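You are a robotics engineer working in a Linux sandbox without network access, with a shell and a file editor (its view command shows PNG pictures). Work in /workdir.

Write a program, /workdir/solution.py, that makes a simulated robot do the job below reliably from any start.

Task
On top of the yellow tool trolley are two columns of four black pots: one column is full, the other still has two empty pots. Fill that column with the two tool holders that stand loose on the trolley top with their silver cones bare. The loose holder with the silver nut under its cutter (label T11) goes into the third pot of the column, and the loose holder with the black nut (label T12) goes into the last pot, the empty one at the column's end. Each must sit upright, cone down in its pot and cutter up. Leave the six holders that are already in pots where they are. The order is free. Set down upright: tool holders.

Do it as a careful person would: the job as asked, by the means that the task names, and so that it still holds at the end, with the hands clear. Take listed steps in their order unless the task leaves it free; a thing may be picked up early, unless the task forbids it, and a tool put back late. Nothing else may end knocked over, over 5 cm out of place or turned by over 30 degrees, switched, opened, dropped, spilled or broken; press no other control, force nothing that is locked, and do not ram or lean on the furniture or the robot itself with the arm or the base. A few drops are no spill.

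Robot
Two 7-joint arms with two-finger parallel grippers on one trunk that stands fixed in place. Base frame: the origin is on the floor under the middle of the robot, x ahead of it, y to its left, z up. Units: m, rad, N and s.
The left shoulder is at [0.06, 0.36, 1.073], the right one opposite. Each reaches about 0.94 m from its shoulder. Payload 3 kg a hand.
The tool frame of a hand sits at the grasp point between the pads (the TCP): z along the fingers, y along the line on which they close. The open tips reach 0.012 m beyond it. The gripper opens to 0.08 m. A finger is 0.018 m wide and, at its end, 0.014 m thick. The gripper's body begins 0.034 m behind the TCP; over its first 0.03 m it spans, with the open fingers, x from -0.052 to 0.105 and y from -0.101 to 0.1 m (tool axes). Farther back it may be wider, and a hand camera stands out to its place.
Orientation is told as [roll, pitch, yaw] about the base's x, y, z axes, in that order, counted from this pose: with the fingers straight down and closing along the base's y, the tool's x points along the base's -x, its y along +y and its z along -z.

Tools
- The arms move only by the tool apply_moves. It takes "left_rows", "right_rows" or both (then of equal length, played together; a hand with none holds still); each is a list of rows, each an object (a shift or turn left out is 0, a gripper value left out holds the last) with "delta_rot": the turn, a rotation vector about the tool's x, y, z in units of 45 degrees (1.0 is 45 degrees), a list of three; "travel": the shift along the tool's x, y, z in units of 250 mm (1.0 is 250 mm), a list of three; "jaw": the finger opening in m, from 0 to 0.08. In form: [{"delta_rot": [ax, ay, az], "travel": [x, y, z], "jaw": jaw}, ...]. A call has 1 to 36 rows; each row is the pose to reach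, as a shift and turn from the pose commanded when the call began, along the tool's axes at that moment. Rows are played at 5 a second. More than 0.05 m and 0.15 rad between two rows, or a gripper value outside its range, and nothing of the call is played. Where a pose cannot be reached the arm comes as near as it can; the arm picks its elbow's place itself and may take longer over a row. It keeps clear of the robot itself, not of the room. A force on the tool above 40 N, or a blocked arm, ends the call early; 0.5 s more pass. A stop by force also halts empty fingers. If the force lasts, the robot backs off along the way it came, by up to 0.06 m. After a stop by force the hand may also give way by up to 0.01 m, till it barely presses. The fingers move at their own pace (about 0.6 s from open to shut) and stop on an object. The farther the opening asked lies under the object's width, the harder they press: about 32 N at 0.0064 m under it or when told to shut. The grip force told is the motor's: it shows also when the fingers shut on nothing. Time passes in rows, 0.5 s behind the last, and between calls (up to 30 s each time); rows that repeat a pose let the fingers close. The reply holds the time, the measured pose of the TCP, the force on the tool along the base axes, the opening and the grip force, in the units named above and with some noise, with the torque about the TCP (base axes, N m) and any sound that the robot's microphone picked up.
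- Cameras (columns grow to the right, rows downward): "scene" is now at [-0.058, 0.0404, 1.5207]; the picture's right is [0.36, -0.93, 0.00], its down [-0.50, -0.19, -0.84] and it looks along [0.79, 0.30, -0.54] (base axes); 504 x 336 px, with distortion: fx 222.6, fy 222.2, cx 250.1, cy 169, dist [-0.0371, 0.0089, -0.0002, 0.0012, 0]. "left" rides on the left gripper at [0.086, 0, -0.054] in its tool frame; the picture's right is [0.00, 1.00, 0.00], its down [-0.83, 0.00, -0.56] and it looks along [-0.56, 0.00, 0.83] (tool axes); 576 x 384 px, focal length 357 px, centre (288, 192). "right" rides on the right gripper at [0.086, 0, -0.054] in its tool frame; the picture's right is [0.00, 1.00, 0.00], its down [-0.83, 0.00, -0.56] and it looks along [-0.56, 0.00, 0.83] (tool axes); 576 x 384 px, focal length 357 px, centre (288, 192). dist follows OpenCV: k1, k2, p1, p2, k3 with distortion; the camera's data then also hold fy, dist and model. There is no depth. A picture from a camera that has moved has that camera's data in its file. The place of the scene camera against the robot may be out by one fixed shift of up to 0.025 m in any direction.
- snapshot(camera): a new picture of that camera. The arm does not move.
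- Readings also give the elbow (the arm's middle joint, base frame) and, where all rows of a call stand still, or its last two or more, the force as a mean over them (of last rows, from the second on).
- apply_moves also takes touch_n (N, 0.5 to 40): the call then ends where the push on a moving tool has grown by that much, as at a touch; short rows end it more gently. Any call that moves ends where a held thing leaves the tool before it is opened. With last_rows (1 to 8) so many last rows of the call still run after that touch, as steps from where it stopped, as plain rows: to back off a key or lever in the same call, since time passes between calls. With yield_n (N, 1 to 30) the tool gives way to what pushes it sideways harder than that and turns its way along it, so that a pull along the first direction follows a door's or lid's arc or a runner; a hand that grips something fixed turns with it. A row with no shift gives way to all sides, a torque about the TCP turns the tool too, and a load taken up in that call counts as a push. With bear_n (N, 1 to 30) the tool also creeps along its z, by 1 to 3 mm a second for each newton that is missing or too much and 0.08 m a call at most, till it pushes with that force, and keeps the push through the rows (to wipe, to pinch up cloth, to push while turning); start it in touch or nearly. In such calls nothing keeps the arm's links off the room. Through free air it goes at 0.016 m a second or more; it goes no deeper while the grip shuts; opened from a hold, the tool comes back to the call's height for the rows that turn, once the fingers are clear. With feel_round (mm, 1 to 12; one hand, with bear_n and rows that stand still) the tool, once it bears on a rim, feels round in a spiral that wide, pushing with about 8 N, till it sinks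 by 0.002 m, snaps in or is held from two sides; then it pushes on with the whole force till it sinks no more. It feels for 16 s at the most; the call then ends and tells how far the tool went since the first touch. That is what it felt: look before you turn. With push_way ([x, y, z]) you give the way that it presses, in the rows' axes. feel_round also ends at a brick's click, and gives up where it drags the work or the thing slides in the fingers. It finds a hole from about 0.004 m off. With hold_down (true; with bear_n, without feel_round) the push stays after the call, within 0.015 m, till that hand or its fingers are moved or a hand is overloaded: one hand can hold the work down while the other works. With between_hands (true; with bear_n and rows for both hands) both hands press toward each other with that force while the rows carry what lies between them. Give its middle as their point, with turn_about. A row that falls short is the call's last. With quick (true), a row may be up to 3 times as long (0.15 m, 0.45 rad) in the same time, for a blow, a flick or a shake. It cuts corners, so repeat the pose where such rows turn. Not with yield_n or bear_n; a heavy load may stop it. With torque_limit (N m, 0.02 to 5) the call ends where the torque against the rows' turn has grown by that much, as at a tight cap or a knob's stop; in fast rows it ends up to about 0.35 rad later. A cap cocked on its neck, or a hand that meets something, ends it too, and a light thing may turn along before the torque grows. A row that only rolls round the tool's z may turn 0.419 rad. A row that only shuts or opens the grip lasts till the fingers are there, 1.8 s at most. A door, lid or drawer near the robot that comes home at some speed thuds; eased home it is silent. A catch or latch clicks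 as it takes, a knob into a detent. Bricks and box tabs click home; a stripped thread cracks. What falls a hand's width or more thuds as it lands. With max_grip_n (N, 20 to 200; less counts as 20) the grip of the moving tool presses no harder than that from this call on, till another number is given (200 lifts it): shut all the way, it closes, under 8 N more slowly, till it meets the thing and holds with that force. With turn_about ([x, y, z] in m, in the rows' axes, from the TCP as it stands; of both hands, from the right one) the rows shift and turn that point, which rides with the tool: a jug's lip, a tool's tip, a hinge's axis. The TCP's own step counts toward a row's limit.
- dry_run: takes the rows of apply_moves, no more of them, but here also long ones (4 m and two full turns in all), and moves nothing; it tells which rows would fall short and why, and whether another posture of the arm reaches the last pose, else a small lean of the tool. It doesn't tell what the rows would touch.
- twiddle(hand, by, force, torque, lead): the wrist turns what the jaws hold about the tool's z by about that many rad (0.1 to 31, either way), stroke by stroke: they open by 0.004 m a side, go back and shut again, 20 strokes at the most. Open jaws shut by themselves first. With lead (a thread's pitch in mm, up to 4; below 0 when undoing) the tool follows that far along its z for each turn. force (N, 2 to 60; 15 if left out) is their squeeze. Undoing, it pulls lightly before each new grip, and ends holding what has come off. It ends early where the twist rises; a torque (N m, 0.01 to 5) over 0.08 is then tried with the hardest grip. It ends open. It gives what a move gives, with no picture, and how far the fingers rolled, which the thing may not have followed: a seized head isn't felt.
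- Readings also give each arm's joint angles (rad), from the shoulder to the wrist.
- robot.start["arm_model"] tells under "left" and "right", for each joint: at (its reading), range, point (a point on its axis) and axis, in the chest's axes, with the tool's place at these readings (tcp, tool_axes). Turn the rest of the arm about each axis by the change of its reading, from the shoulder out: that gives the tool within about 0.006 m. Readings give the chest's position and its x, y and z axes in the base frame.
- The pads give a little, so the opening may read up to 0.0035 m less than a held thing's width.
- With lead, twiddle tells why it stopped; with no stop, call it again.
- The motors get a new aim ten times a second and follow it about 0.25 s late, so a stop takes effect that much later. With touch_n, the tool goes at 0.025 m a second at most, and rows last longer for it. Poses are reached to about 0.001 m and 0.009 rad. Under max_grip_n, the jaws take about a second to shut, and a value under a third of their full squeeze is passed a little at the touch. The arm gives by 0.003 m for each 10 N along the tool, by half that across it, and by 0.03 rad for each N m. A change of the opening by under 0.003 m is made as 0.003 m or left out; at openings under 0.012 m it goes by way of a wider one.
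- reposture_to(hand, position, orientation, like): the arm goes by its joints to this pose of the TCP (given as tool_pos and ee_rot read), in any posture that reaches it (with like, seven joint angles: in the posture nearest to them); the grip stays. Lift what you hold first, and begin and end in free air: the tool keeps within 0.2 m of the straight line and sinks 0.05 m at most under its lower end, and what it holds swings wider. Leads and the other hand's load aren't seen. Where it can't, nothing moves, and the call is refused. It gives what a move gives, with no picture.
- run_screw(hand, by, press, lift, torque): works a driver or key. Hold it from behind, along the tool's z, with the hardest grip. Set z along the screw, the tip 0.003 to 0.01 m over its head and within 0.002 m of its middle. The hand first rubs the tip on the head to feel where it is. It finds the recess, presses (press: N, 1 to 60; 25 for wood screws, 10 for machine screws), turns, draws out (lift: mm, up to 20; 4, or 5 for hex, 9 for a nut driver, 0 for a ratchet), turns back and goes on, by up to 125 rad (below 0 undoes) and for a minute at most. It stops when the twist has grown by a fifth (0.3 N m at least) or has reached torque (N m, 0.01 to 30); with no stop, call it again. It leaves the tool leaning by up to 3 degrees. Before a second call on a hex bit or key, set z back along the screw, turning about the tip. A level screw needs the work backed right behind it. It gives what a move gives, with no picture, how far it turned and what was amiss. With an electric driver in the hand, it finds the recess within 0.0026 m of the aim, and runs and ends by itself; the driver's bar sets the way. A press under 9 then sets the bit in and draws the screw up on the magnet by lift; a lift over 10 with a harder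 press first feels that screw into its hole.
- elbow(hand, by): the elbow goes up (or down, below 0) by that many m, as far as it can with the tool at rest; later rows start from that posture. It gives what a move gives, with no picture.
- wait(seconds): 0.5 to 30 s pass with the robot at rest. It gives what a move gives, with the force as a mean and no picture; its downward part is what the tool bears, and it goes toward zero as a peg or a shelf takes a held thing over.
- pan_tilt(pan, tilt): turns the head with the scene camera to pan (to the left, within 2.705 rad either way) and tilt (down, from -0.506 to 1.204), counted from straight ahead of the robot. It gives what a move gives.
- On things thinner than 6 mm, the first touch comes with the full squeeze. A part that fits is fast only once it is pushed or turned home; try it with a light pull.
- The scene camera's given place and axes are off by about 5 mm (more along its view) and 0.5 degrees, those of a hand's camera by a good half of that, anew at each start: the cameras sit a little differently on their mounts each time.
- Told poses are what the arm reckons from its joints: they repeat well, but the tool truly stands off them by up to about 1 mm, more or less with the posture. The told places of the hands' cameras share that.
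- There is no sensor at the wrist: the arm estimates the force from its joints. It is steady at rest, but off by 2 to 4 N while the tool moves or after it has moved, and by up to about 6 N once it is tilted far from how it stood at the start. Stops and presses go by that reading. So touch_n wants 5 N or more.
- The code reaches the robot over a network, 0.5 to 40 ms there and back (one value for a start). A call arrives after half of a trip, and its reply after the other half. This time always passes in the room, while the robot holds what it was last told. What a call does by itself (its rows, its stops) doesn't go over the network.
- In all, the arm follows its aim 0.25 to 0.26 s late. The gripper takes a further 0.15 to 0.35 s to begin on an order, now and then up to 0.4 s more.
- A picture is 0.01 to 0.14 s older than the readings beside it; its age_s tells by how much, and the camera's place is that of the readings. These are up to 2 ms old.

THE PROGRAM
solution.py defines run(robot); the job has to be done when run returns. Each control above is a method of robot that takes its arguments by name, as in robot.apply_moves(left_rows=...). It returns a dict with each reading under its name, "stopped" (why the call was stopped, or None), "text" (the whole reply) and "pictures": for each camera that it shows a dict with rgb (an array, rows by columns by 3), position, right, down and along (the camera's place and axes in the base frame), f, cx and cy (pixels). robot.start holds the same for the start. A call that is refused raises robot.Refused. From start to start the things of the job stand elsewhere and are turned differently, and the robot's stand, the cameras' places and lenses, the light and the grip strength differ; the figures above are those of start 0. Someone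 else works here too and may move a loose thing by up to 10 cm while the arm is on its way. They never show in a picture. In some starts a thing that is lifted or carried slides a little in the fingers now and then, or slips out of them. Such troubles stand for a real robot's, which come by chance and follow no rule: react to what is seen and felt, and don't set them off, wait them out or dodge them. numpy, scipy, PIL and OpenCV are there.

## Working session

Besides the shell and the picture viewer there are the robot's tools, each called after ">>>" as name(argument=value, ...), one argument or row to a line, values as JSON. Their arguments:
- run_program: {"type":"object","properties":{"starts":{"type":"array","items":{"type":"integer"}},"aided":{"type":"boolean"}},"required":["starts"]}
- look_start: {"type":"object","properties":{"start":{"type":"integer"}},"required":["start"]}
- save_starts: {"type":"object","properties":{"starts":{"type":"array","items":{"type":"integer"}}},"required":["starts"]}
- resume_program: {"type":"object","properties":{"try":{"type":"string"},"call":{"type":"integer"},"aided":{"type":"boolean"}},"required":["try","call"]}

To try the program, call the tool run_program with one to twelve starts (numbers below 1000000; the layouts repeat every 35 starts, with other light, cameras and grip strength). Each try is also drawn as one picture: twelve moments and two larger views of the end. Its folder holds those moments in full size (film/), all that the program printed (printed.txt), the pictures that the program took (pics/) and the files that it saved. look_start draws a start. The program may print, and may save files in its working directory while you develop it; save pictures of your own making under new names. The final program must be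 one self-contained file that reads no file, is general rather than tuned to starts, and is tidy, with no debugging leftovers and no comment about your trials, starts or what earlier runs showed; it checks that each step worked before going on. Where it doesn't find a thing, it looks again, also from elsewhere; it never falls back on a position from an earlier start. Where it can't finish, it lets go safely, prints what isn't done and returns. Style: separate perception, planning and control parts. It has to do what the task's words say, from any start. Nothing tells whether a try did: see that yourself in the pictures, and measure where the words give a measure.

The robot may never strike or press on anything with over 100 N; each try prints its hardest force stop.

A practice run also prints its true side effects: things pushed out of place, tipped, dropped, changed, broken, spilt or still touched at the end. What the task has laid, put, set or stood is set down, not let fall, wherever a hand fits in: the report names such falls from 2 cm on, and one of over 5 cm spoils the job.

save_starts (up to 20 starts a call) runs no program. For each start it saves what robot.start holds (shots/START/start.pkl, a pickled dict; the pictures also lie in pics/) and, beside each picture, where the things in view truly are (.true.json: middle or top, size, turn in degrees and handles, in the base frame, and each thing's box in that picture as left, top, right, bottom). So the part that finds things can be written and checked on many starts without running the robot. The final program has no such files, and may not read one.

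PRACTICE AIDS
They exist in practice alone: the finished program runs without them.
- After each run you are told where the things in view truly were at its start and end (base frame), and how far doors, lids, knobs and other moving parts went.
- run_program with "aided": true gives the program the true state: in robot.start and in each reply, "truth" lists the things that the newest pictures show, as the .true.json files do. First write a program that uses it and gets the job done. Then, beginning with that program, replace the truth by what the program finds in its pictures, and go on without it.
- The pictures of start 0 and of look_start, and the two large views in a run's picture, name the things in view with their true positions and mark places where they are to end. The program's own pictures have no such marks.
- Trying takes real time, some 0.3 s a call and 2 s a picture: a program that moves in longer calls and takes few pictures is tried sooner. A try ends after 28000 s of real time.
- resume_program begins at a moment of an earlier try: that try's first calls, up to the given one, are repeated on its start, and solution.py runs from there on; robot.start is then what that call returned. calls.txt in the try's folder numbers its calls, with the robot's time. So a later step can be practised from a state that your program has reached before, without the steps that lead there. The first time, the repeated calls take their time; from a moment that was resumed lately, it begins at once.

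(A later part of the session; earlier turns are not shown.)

View /workdir/dev/m.png

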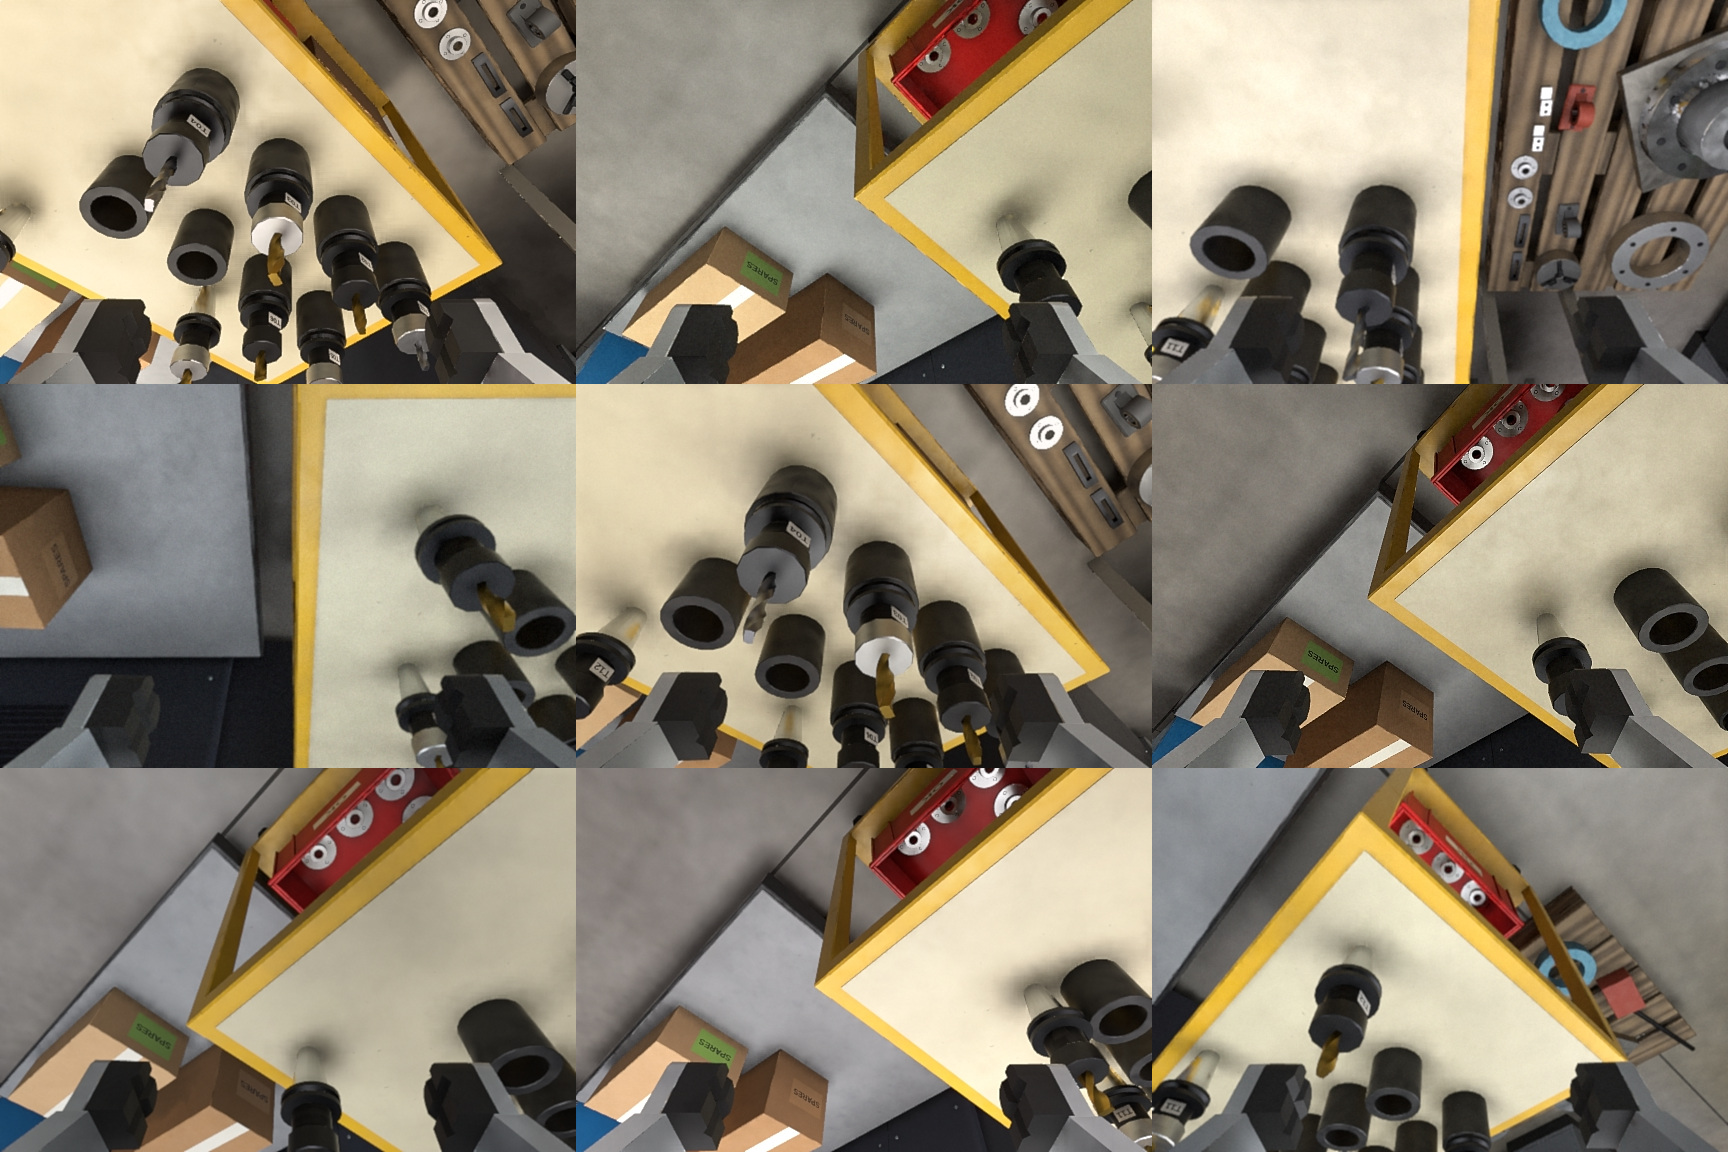

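View /workdir/dev/m1.png

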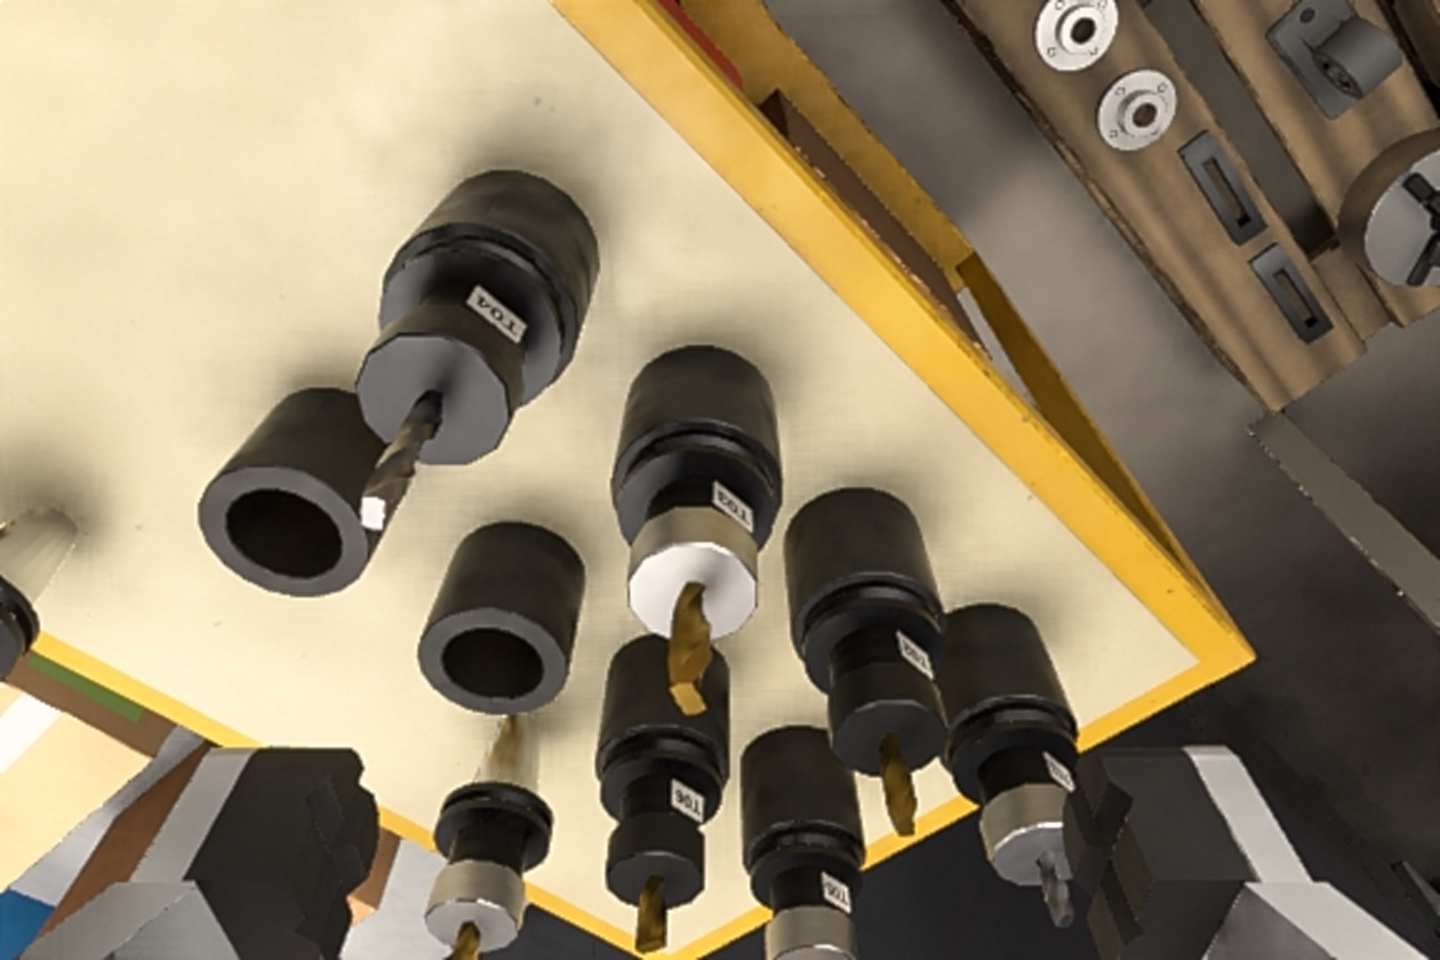

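```bash
cd /workdir; cat > dev/base.py <<'E'
import numpy as np, pickle
from scipy.spatial.transform import Rotation as Rot
R0=np.diag([-1.0,1.0,-1.0])
def rot_of(rpy): return Rot.from_euler('xyz',rpy).as_matrix()@R0
def rpy_of(R): return Rot.from_matrix(R@R0.T).as_euler('xyz')
CAM_P=np.array([0.086,0,-0.054])
_a=np.array([-0.5625,0,0.8268]);_a/=np.linalg.norm(_a)
CAM_R=np.stack([[0,1.0,0],np.cross(_a,[0,1.0,0]),_a],1)
def tool_R(yaw,tilt,flip=False):
    R=Rot.from_euler('z',yaw).as_matrix()@Rot.from_euler('y',-tilt).as_matrix()@R0
    return R@np.diag([-1,-1,1.0]) if flip else R
class Rb:
    def __init__(s,robot): s.r=robot; s.last=robot.start; s.n=0
    def pose(s,h): return np.array(s.last[h+'_tool_pos']),rot_of(s.last[h+'_ee_rot'])
    def rows(s,h,p,R,jaw=None,step=0.04,ast=0.12):
        p0,Rc=s.pose(h)
        d=Rc.T@(np.array(p)-p0); w=Rot.from_matrix(Rc.T@R).as_rotvec()
        n=int(max(1,np.ceil(np.linalg.norm(d)/step),np.ceil(np.linalg.norm(w)/ast)))
        rows=[dict(travel=list(map(float,d*k/n/0.25)),delta_rot=list(map(float,w*k/n/(np.pi/4)))) for k in range(1,n+1)]
        if jaw is not None:
            for r in rows: r['jaw']=jaw
        return rows
    def move(s,h,p,R,jaw=None,step=0.04,ast=0.12,**kw):
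        while True:
            rows=s.rows(h,p,R,jaw,step,ast)
            s.last=s.r.apply_moves(**{h+'_rows':rows[:36]},**kw)
            if len(rows)<=36 or s.last['stopped']: break
        pp,RR=s.pose(h)
        print('move',h,np.round(p,3),'err',np.round(pp-p,4),round(np.linalg.norm(Rot.from_matrix(RR.T@R).as_rotvec()),3),s.last['stopped'],s.last[h+'_ft_force'],s.last[h+'_joint angles'],list(s.last.get('pictures',{})))
        return s.last
    def snap(s,c,name):
        r=s.r.snapshot(camera=c)
        d={k:v for k,v in s.last.items() if k!='pictures'}; d.update(r)
        pickle.dump(d,open(name+'.pkl','wb'))
        return r
E
cat dev/base.py > solution.py; cat >> solution.py <<'E'
def run(robot):
    b=Rb(robot)
    T=np.array([0.742,0.011,0.87])
    # side views of T12
    b.move('right',[0.55,-0.12,1.05],tool_R(0.6,0.5))
    print(b.last['text']); print(b.last.keys())
    for i,(dist,z,tilt,yaw) in enumerate([(0.12,0.95,0.8,0.6),(0.09,0.90,0.97,0.6),(0.09,0.90,0.97,0.2)]):
        p=T-dist*np.array([np.cos(yaw),np.sin(yaw),0]); p[2]=z
        b.move('right',p,tool_R(yaw,tilt))
        r=b.snap('right',f'side{i}')
    print(r['text']); print(r.keys())
    print(robot.dry_run(right_rows=b.rows('right',[1.1,-0.1,1.0],tool_R(0.3,0.7),step=0.1)))
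    print(robot.dry_run(right_rows=b.rows('right',[0.6,-0.1,1.0],tool_R(0.3,0.7),step=0.1)))
    b.move('right',[0.55,-0.12,1.10],tool_R(0.6,0.8))
    # look at the other hand
    b.move('left',[0.5,0.2,1.2],tool_R(0,0))
    b.move('right',[0.5,-0.05,1.27],tool_R(np.pi/2,0.97))
    for i,yaw in enumerate([0,0.785,1.571,-1.571]):
        b.move('left',[0.5,0.2,1.2],tool_R(yaw,0))
        b.snap('right',f'hand{i}')
    b.move('left',[0.5,0.2,1.25],tool_R(-1.571,1.4))
    b.snap('right',f'hand4')
E
```

```text
(no output)
```

>>> run_program(
  starts=[0],
  aided=true,
)

```text
start 0: the program ran to its end; ended at 26 s after 22 calls; force stops 0; side effects: none; picture: runs/003_start0/film.png
truly, at the start (base frame, m): tool holder middle [0.898, 0.235, 0.858], turned 70.0 degrees; tool trolley pot top [0.774, 0.251, 0.784], turned -135.0 degrees; tool holder middle [0.742, 0.011, 0.863], turned 80.0 degrees; tool trolley pot top [0.696, 0.173, 0.784], turned -135.0 degrees; tool holder middle [0.597, 0.272, 0.877], turned -135.0 degrees; tool holder middle [0.675, 0.35, 0.872], turned -135.0 degrees; tool holder middle [0.753, 0.428, 0.868], turned -135.0 degrees; tool holder middle [0.852, 0.329, 0.863], turned -135.0 degrees; tool holder middle [0.831, 0.506, 0.863], turned -135.0 degrees
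truly, at the end (base frame, m): tool holder middle [0.898, 0.235, 0.858], turned 70.0 degrees; tool trolley pot top [0.774, 0.251, 0.784], turned -135.0 degrees; tool holder middle [0.742, 0.011, 0.863], turned 80.0 degrees; tool trolley pot top [0.696, 0.173, 0.784], turned -135.0 degrees; tool holder middle [0.597, 0.272, 0.877], turned -135.0 degrees
.158], 'yaw': -135.0, 'tilt': 0, 'foot_top_z': [0.784, 0.942]}], 'pictures': {}}
{'stopped': None, 'text': 'every row is in reach', 'every row is in reach': '', 'truth': [{'name': 'tool holder', 'centre': [0.898, 0.235, 0.858], 'size': [0.062, 0.062, 0.158], 'yaw': 70.0, 'tilt': 0, 'foot_top_z': [0.779, 0.937]}, {'name': 'tool trolley pot', 'top': [0.774, 0.251, 0.784], 'size': [0.048, 0.048], 'yaw': -135.0}, {'name': 'tool holder', 'centre': [0.742, 0.011, 0.863], 'size': [0.062, 0.062, 0.167], 'yaw': 80.0, 'tilt': 0, 'foot_top_z': [0.779, 0.946]}, {'name': 'tool trolley pot', 'top': [0.696, 0.173, 0.784], 'size': [0.048, 0.048], 'yaw': -135.0}, {'name': 'tool holder', 'centre': [0.597, 0.272, 0.877], 'size': [0.062, 0.062, 0.185], 'yaw': -135.0, 'tilt': 0, 'foot_top_z': [0.784, 0.969]}, {'name': 'tool holder', 'centre': [0.675, 0.35, 0.872], 'size': [0.062, 0.062, 0.176], 'yaw': -135.0, 'tilt': 0, 'foot_top_z': [0.784, 0.96]}, {'name': 'tool holder', 'centre': [0.753, 0.428, 0.868], 'size': [0.062, 0.062, 0.167], 'yaw': -135.0, 'tilt': 0, 'foot_top_z': [0.784, 0.951]}, {'name': 'tool holder', 'centre': [0.852, 0.329, 0.863], 'size': [0.062, 0.062, 0.158], 'yaw': -135.0, 'tilt': 0, 'foot_top_z': [0.784, 0.942]}, {'name': 'tool holder', 'centre': [0.831, 0.506, 0.863], 'size': [0.062, 0.062, 0.158], 'yaw': -135.0, 'tilt': 0, 'foot_top_z': [0.784, 0.942]}], 'pictures': {}}
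move right [ 0.55 -0.12  1.1 ] err [-0.0012  0.001   0.0007] 0.007 None [-0.9, 2.0, 1.3] [-1.56, 0.539, 1.922, 2.463, -1.26, 0.239, 0.763] []
move left [0.5 0.2 1.2] err [ 0.     -0.0009  0.0006] 0.004 None [-0.2, -0.4, 0.8] [0.129, -0.302, 0.192, 2.056, 0.056, 1.379, 0.305] []
move right [ 0.5  -0.05  1.27] err [-0.0013 -0.0012 -0.0007] 0.007 None [-0.7, -1.3, 0.6] [-1.066, 1.309, 2.058, 2.157, -0.698, 0.899, -0.45] []
move left [0.5 0.2 1.2] err [-0.0005  0.0003  0.0001] 0.001 None [1.5, -0.9, 0.1] [0.129, -0.304, 0.19, 2.059, 0.058, 1.379, 0.3] []
move left [0.5 0.2 1.2] err [ 0.     -0.0001  0.    ] 0.003 None [2.2, 0.0, 0.7] [0.031, -0.307, 0.274, 2.056, 0.082, 1.381, 1.063] []
move left [0.5 0.2 1.2] err [ 0.0001  0.     -0.0003] 0.003 None [1.8, -1.5, 0.8] [-0.068, -0.316, 0.36, 2.054, 0.11, 1.386, 1.824] []
move left [0.5 0.2 1.2] err [ 0.0001 -0.0004  0.0002] 0.003 None [1.1, -0.5, 1.4] [0.316, -0.293, 0.028, 2.056, 0.012, 1.379, -1.232] []
move left [0.5  0.2  1.25] err [ 0.0009  0.     -0.0005] 0.006 None [2.0, -2.9, -0.4] [0.456, -0.377, -0.475, 2.318, 1.26, 1.424, -1.953] []
```

```bash
cd /workdir; ls runs/003_start0 runs/003_start0/*/; cut -c1-900 runs/003_start0/printed.txt | head -50; cat runs/003_start0/calls.txt | cut -c1-150
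```

```text
runs/003_start0:
calls.txt
film
film.png
hand0.pkl
hand1.pkl
hand2.pkl
hand3.pkl
hand4.pkl
pics
printed.txt
side0.pkl
side1.pkl
side2.pkl
solution.py

runs/003_start0/film/:
00_0s.png
01_0s.png
02_6s.png
03_6s.png
04_6s.png
05_13s.png
06_13s.png
07_23s.png
08_23s.png
09_23s.png
10_26s.png
11_26s.png

runs/003_start0/pics/:
000_left.json
000_left.png
000_right.json
000_right.png
000_scene.json
000_scene.png
003_right.json
003_right.png
005_right.json
005_right.png
008_right.json
008_right.png
016_right.json
016_right.png
018_right.json
018_right.png
020_right.json
020_right.png
023_right.json
023_right.png
025_right.json
025_right.png
move right [ 0.55 -0.12  1.05] err [ 0.     -0.0007  0.0002] 0.003 None [0.1, -1.8, 2.4] [0.422, -0.145, 0.04, 2.477, 0.237, 0.323, -0.344] []
time_s: 1.9
left_tool_pos: [0.5501, 0.3615, 1.0991]
left_ee_rot: [0.0, -0.001, 0.001]
left_ft_force: [0.1, -0.9, 0.1]
left_moment: [0.13, 0.05, -0.09]
left_gripper_width: 0.0799
left_grip_force: 0.0
left_joint angles: [-0.002, -0.194, -0.002, 2.215, 0.0, 1.117, -0.002]
left_elbow: [0.08, 0.3601, 1.399]
right_tool_pos: [0.55, -0.1207, 1.0502]
right_ee_rot: [0.003, -0.499, 0.6]
right_ft_force: [0.1, -1.8, 2.4]
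right_moment: [0.01, 0.2, 0.06]
right_gripper_width: 0.0799
right_grip_force: 0.1
right_joint angles: [0.422, -0.145, 0.04, 2.477, 0.237, 0.323, -0.344]
right_elbow: [0.0919, -0.3422, 1.3981]
right joints allow a turn about the tool's z of: [2.443, -4.189]
chest position: [0.0, 0.0002, 1.0731]
chest axes: [[1.0, 0.0, 0.0], [0.0, 1.0, 0.0], [0.0, 0.0, 1.0]]
head pan, tilt: [0.365, 0.565]
dict_keys(['stopped', 'text', 'time_s', 'left_tool_pos', 'left_ee_rot', 'left_ft_force', 'left_moment', 'left_gripper_width', 'left_grip_force', 'left_joint angles', 'left_elbow', 'right_tool_pos', 'right_ee_rot', 'right_ft_force', 'right_moment', 'right_gripper_width', 'right_grip_force', 'right_joint angles', 'right_elbow', "right joints allow a turn about the tool's z of", 'chest position', 'chest axes', 'head pan, tilt', 'truth', 'pictures'])
move right [ 0.643 -0.057  0.95 ] err [ 0.0009 -0.0002  0.0013] 0.005 None [-0.7, -0.4, 1.3] [-0.258, 0.613, 0.977, 2.114, 1.035, -0.415, -1.353] []
move right [ 0.668 -0.04   0.9  ] err [-0.0036 -0.0014  0.0044] 0.024 None [-2.7, 1.5, 2.6] [-0.031, 0.702, 0.586, 2.157, 0.162, -0.567, -0.525] []
move right [ 0.654 -0.007  0.9  ] err [ 0.0104 -0.0313  0.0042] 0.371 None [-1.5, 0.3, 2.8] [0.223, 0.637, 0.278, 2.157, -0.005, -0.571, -0.199] []
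taken
dict_keys(['stopped', 'text', 'taken', 'truth', 'pictures'])
{'stopped': None, 'text': 'right hand would fall short: row 4, 5 (row 4: the arm is stretched; short by 0.071 m and 0.052 rad; no clear posture reaches the last pose from here)', 'right hand would fall short': 'row 4, 5 (row 4: the arm is stretched; short by 0.071 m and 0.052 rad; no clear posture reaches the last pose from here)', 'truth': [{'name': 'tool holder', 'centre': [0.898, 0.235, 0.858], 'size': [0.062, 0.062, 0.158], 'yaw': 70.0, 'tilt': 0, 'foot_top_z': [0.779, 0.937]}, {'name': 'tool trolley pot', 'top': [0.774, 0.251, 0.784], 'size': [0.048, 0.048], 'yaw': -135.0}, {'name': 'tool holder', 'centre': [0.742, 0.011, 0.863], 'size': [0.062, 0.062, 0.167], 'yaw': 80.0, 'tilt': 0, 'foot_top_z': [0.779, 0.946]}, {'name': 'tool trolley pot', 'top': [0.696, 0.173, 0.784], 'size': [0.048, 0.048], 'yaw': -135.0}, {'name': 'tool holder', 'centre': [0.597, 0.272, 0.877], 'size': [0.062,
{'stopped': None, 'text': 'every row is in reach', 'every row is in reach': '', 'truth': [{'name': 'tool holder', 'centre': [0.898, 0.235, 0.858], 'size': [0.062, 0.062, 0.158], 'yaw': 70.0, 'tilt': 0, 'foot_top_z': [0.779, 0.937]}, {'name': 'tool trolley pot', 'top': [0.774, 0.251, 0.784], 'size': [0.048, 0.048], 'yaw': -135.0}, {'name': 'tool holder', 'centre': [0.742, 0.011, 0.863], 'size': [0.062, 0.062, 0.167], 'yaw': 80.0, 'tilt': 0, 'foot_top_z': [0.779, 0.946]}, {'name': 'tool trolley pot', 'top': [0.696, 0.173, 0.784], 'size': [0.048, 0.048], 'yaw': -135.0}, {'name': 'tool holder', 'centre': [0.597, 0.272, 0.877], 'size': [0.062, 0.062, 0.185], 'yaw': -135.0, 'tilt': 0, 'foot_top_z': [0.784, 0.969]}, {'name': 'tool holder', 'centre': [0.675, 0.35, 0.872], 'size': [0.062, 0.062, 0.176], 'yaw': -135.0, 'tilt': 0, 'foot_top_z':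 [0.784, 0.96]}, {'name': 'tool holder', 'centre': [0.7
move right [ 0.55 -0.12  1.1 ] err [-0.0012  0.001   0.0007] 0.007 None [-0.9, 2.0, 1.3] [-1.56, 0.539, 1.922, 2.463, -1.26, 0.239, 0.763] []
move left [0.5 0.2 1.2] err [ 0.     -0.0009  0.0006] 0.004 None [-0.2, -0.4, 0.8] [0.129, -0.302, 0.192, 2.056, 0.056, 1.379, 0.305] []
move right [ 0.5  -0.05  1.27] err [-0.0013 -0.0012 -0.0007] 0.007 None [-0.7, -1.3, 0.6] [-1.066, 1.309, 2.058, 2.157, -0.698, 0.899, -0.45] []
move left [0.5 0.2 1.2] err [-0.0005  0.0003  0.0001] 0.001 None [1.5, -0.9, 0.1] [0.129, -0.304, 0.19, 2.059, 0.058, 1.379, 0.3] []
move left [0.5 0.2 1.2] err [ 0.     -0.0001  0.    ] 0.003 None [2.2, 0.0, 0.7] [0.031, -0.307, 0.274, 2.056, 0.082, 1.381, 1.063] []
move left [0.5 0.2 1.2] err [ 0.0001  0.     -0.0003] 0.003 None [1.8, -1.5, 0.8] [-0.068, -0.316, 0.36, 2.054, 0.11, 1.386, 1.824] []
move left [0.5 0.2 1.2] err [ 0.0001 -0.0004  0.0002] 0.003 None [1.1, -0.5, 1.4] [0.316, -0.293, 0.028, 2.056, 0.012, 1.379, -1.232] []
move left [0.5  0.2  1.25] err [ 0.0009  0.     -0.0005] 0.006 None [2.0, -2.9, -0.4] [0.456, -0.377, -0.475, 2.318, 1.26, 1.424, -1.953] []
1 1.9 s apply_moves
2 3.6 s apply_moves
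3 3.6 s snapshot
4 4.8 s apply_moves
5 4.8 s snapshot
6 5.8 s apply_moves
7 5.9 s snapshot
8 5.9 s dry_run
9 5.9 s dry_run
10 8.5 s apply_moves
11 10.1 s apply_moves
12 12.5 s apply_moves
13 13.3 s apply_moves
14 13.3 s snapshot
15 15.2 s apply_moves
16 15.2 s snapshot
17 17.3 s apply_moves
18 17.3 s snapshot
19 23.2 s apply_moves
20 23.2 s snapshot
21 26.1 s apply_moves
22 26.2 s snapshot
```

View /workdir/runs/003_start0/film.png

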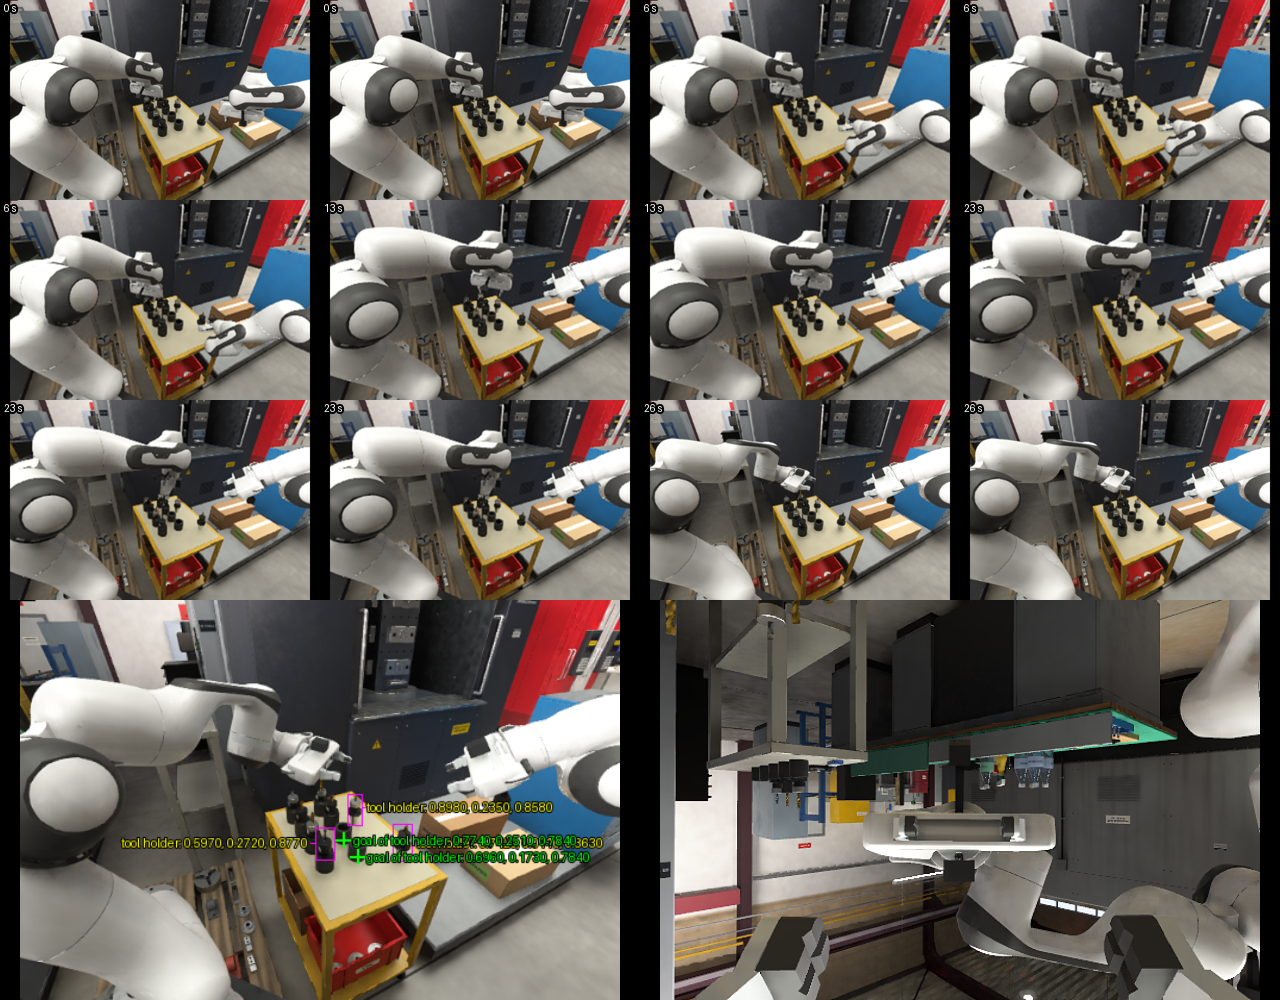

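```bash
cd /workdir; cat > dev/mont.py <<'E'
import sys,cv2,numpy as np
out,cols,scale=sys.argv[1],int(sys.argv[2]),float(sys.argv[3])
ims=[cv2.imread(f) for f in sys.argv[4:]]
H=max(i.shape[0] for i in ims);W=max(i.shape[1] for i in ims)
ims=[cv2.copyMakeBorder(i,0,H-i.shape[0],0,W-i.shape[1],0) for i in ims]
while len(ims)%cols: ims.append(np.zeros_like(ims[0]))
m=np.vstack([np.hstack(ims[i:i+cols]) for i in range(0,len(ims),cols)])
cv2.imwrite(out,cv2.resize(m,None,fx=scale,fy=scale,interpolation=cv2.INTER_CUBIC if scale>1 else cv2.INTER_AREA))
E
cd runs/003_start0/pics; python3 ../../../dev/mont.py ../../../dev/m.png 3 1 003_right.png 005_right.png 008_right.png 016_right.png 018_right.png 020_right.png 023_right.png 025_right.png
```

```text
(no output)
```

View /workdir/dev/m.png

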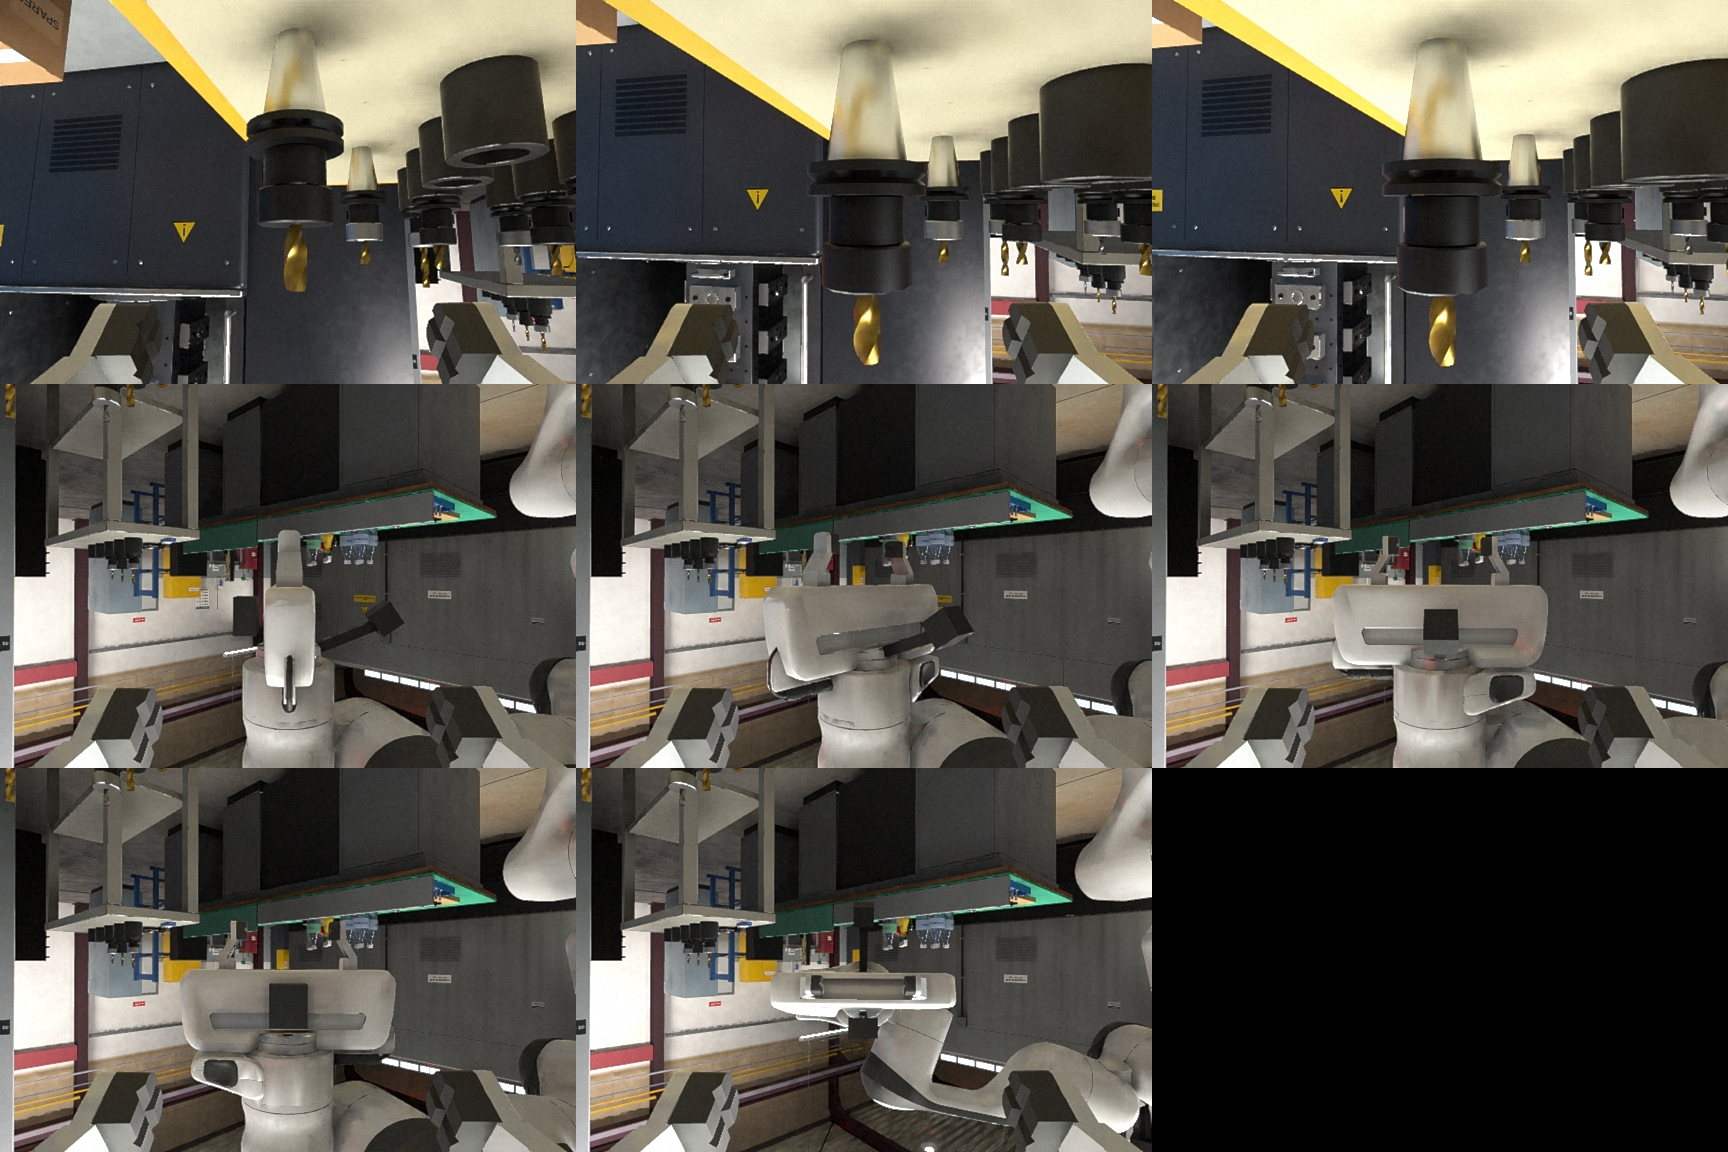

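```bash
cd /workdir; cat > dev/rect.py <<'E'
import sys; sys.path.insert(0,'dev')
from base import *
import cv2
def proj(p,X):
    d=X-p['position']; z=d@p['along']
    return np.stack([p['cx']+p['f']*(d@p['right'])/z,p['cy']+p['f']*(d@p['down'])/z],-1)
def rect(p,o,eu,ev,ur,vr,s=5000,gamma=0.6):
    U,V=np.meshgrid(np.arange(ur[0],ur[1],1/s),np.arange(vr[1],vr[0],-1/s))
    X=o+U[...,None]*eu+V[...,None]*ev
    uv=proj(p,X).astype(np.float32)-0.5
    im=cv2.remap(p['rgb'],uv[...,0],uv[...,1],cv2.INTER_CUBIC)
    im=(255*(im/255.)**gamma).astype(np.uint8)[:,:,::-1].copy()
    for v in np.arange(np.ceil(vr[0]*100),vr[1]*100):
        y=int((vr[1]-v/100)*s); cv2.line(im,(0,y),(12,y),(0,0,255),1); cv2.putText(im,str(int(v*10)),(14,y+4),0,0.4,(0,0,255))
        for u in np.arange(np.ceil(ur[0]*100),ur[1]*100): cv2.circle(im,(int((u/100-ur[0])*s),y),1,(0,255,0),-1)
    for u in np.arange(np.ceil(ur[0]*100),ur[1]*100):
        x=int((u/100-ur[0])*s); cv2.putText(im,str(int(u*10)),(x-10,12),0,0.35,(0,0,255))
    return im
if __name__=='__main__':
    out=[]
    for n,o in [('side1',[0.742,0.011,0.779]),('side1',[0.898,0.235,0.779]),('side1',[0.696,0.173,0.779])]:
        p=pickle.load(open(f'runs/003_start0/{n}.pkl','rb'))['pictures']['right']
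        o=np.array(o); d=o-p['position']; print(p['position']); d[2]=0; d/=np.linalg.norm(d)
        out.append(rect(p,o,np.cross(d,[0,0,1.]),np.array([0,0,1.]),(-0.05,0.05),(-0.01,0.18)))
    cv2.imwrite('dev/m.png',np.hstack(out))
    out=[]
    for n,ax in [('hand0',0),('hand2',1)]:
        d=pickle.load(open(f'runs/003_start0/{n}.pkl','rb')); p=d['pictures']['right']
        R=rot_of(d['left_ee_rot']); o=np.array(d['left_tool_pos'])
        out.append(rect(p,o,R[:,ax],-R[:,2],(-0.12,0.14),(-0.02,0.22),s=3300))
    cv2.imwrite('dev/m1.png',np.hstack(out))
E
python3 dev/rect.py
```

```text
[ 0.5846 -0.0942  0.8662]
[ 0.5846 -0.0942  0.8662]
[ 0.5846 -0.0942  0.8662]
```

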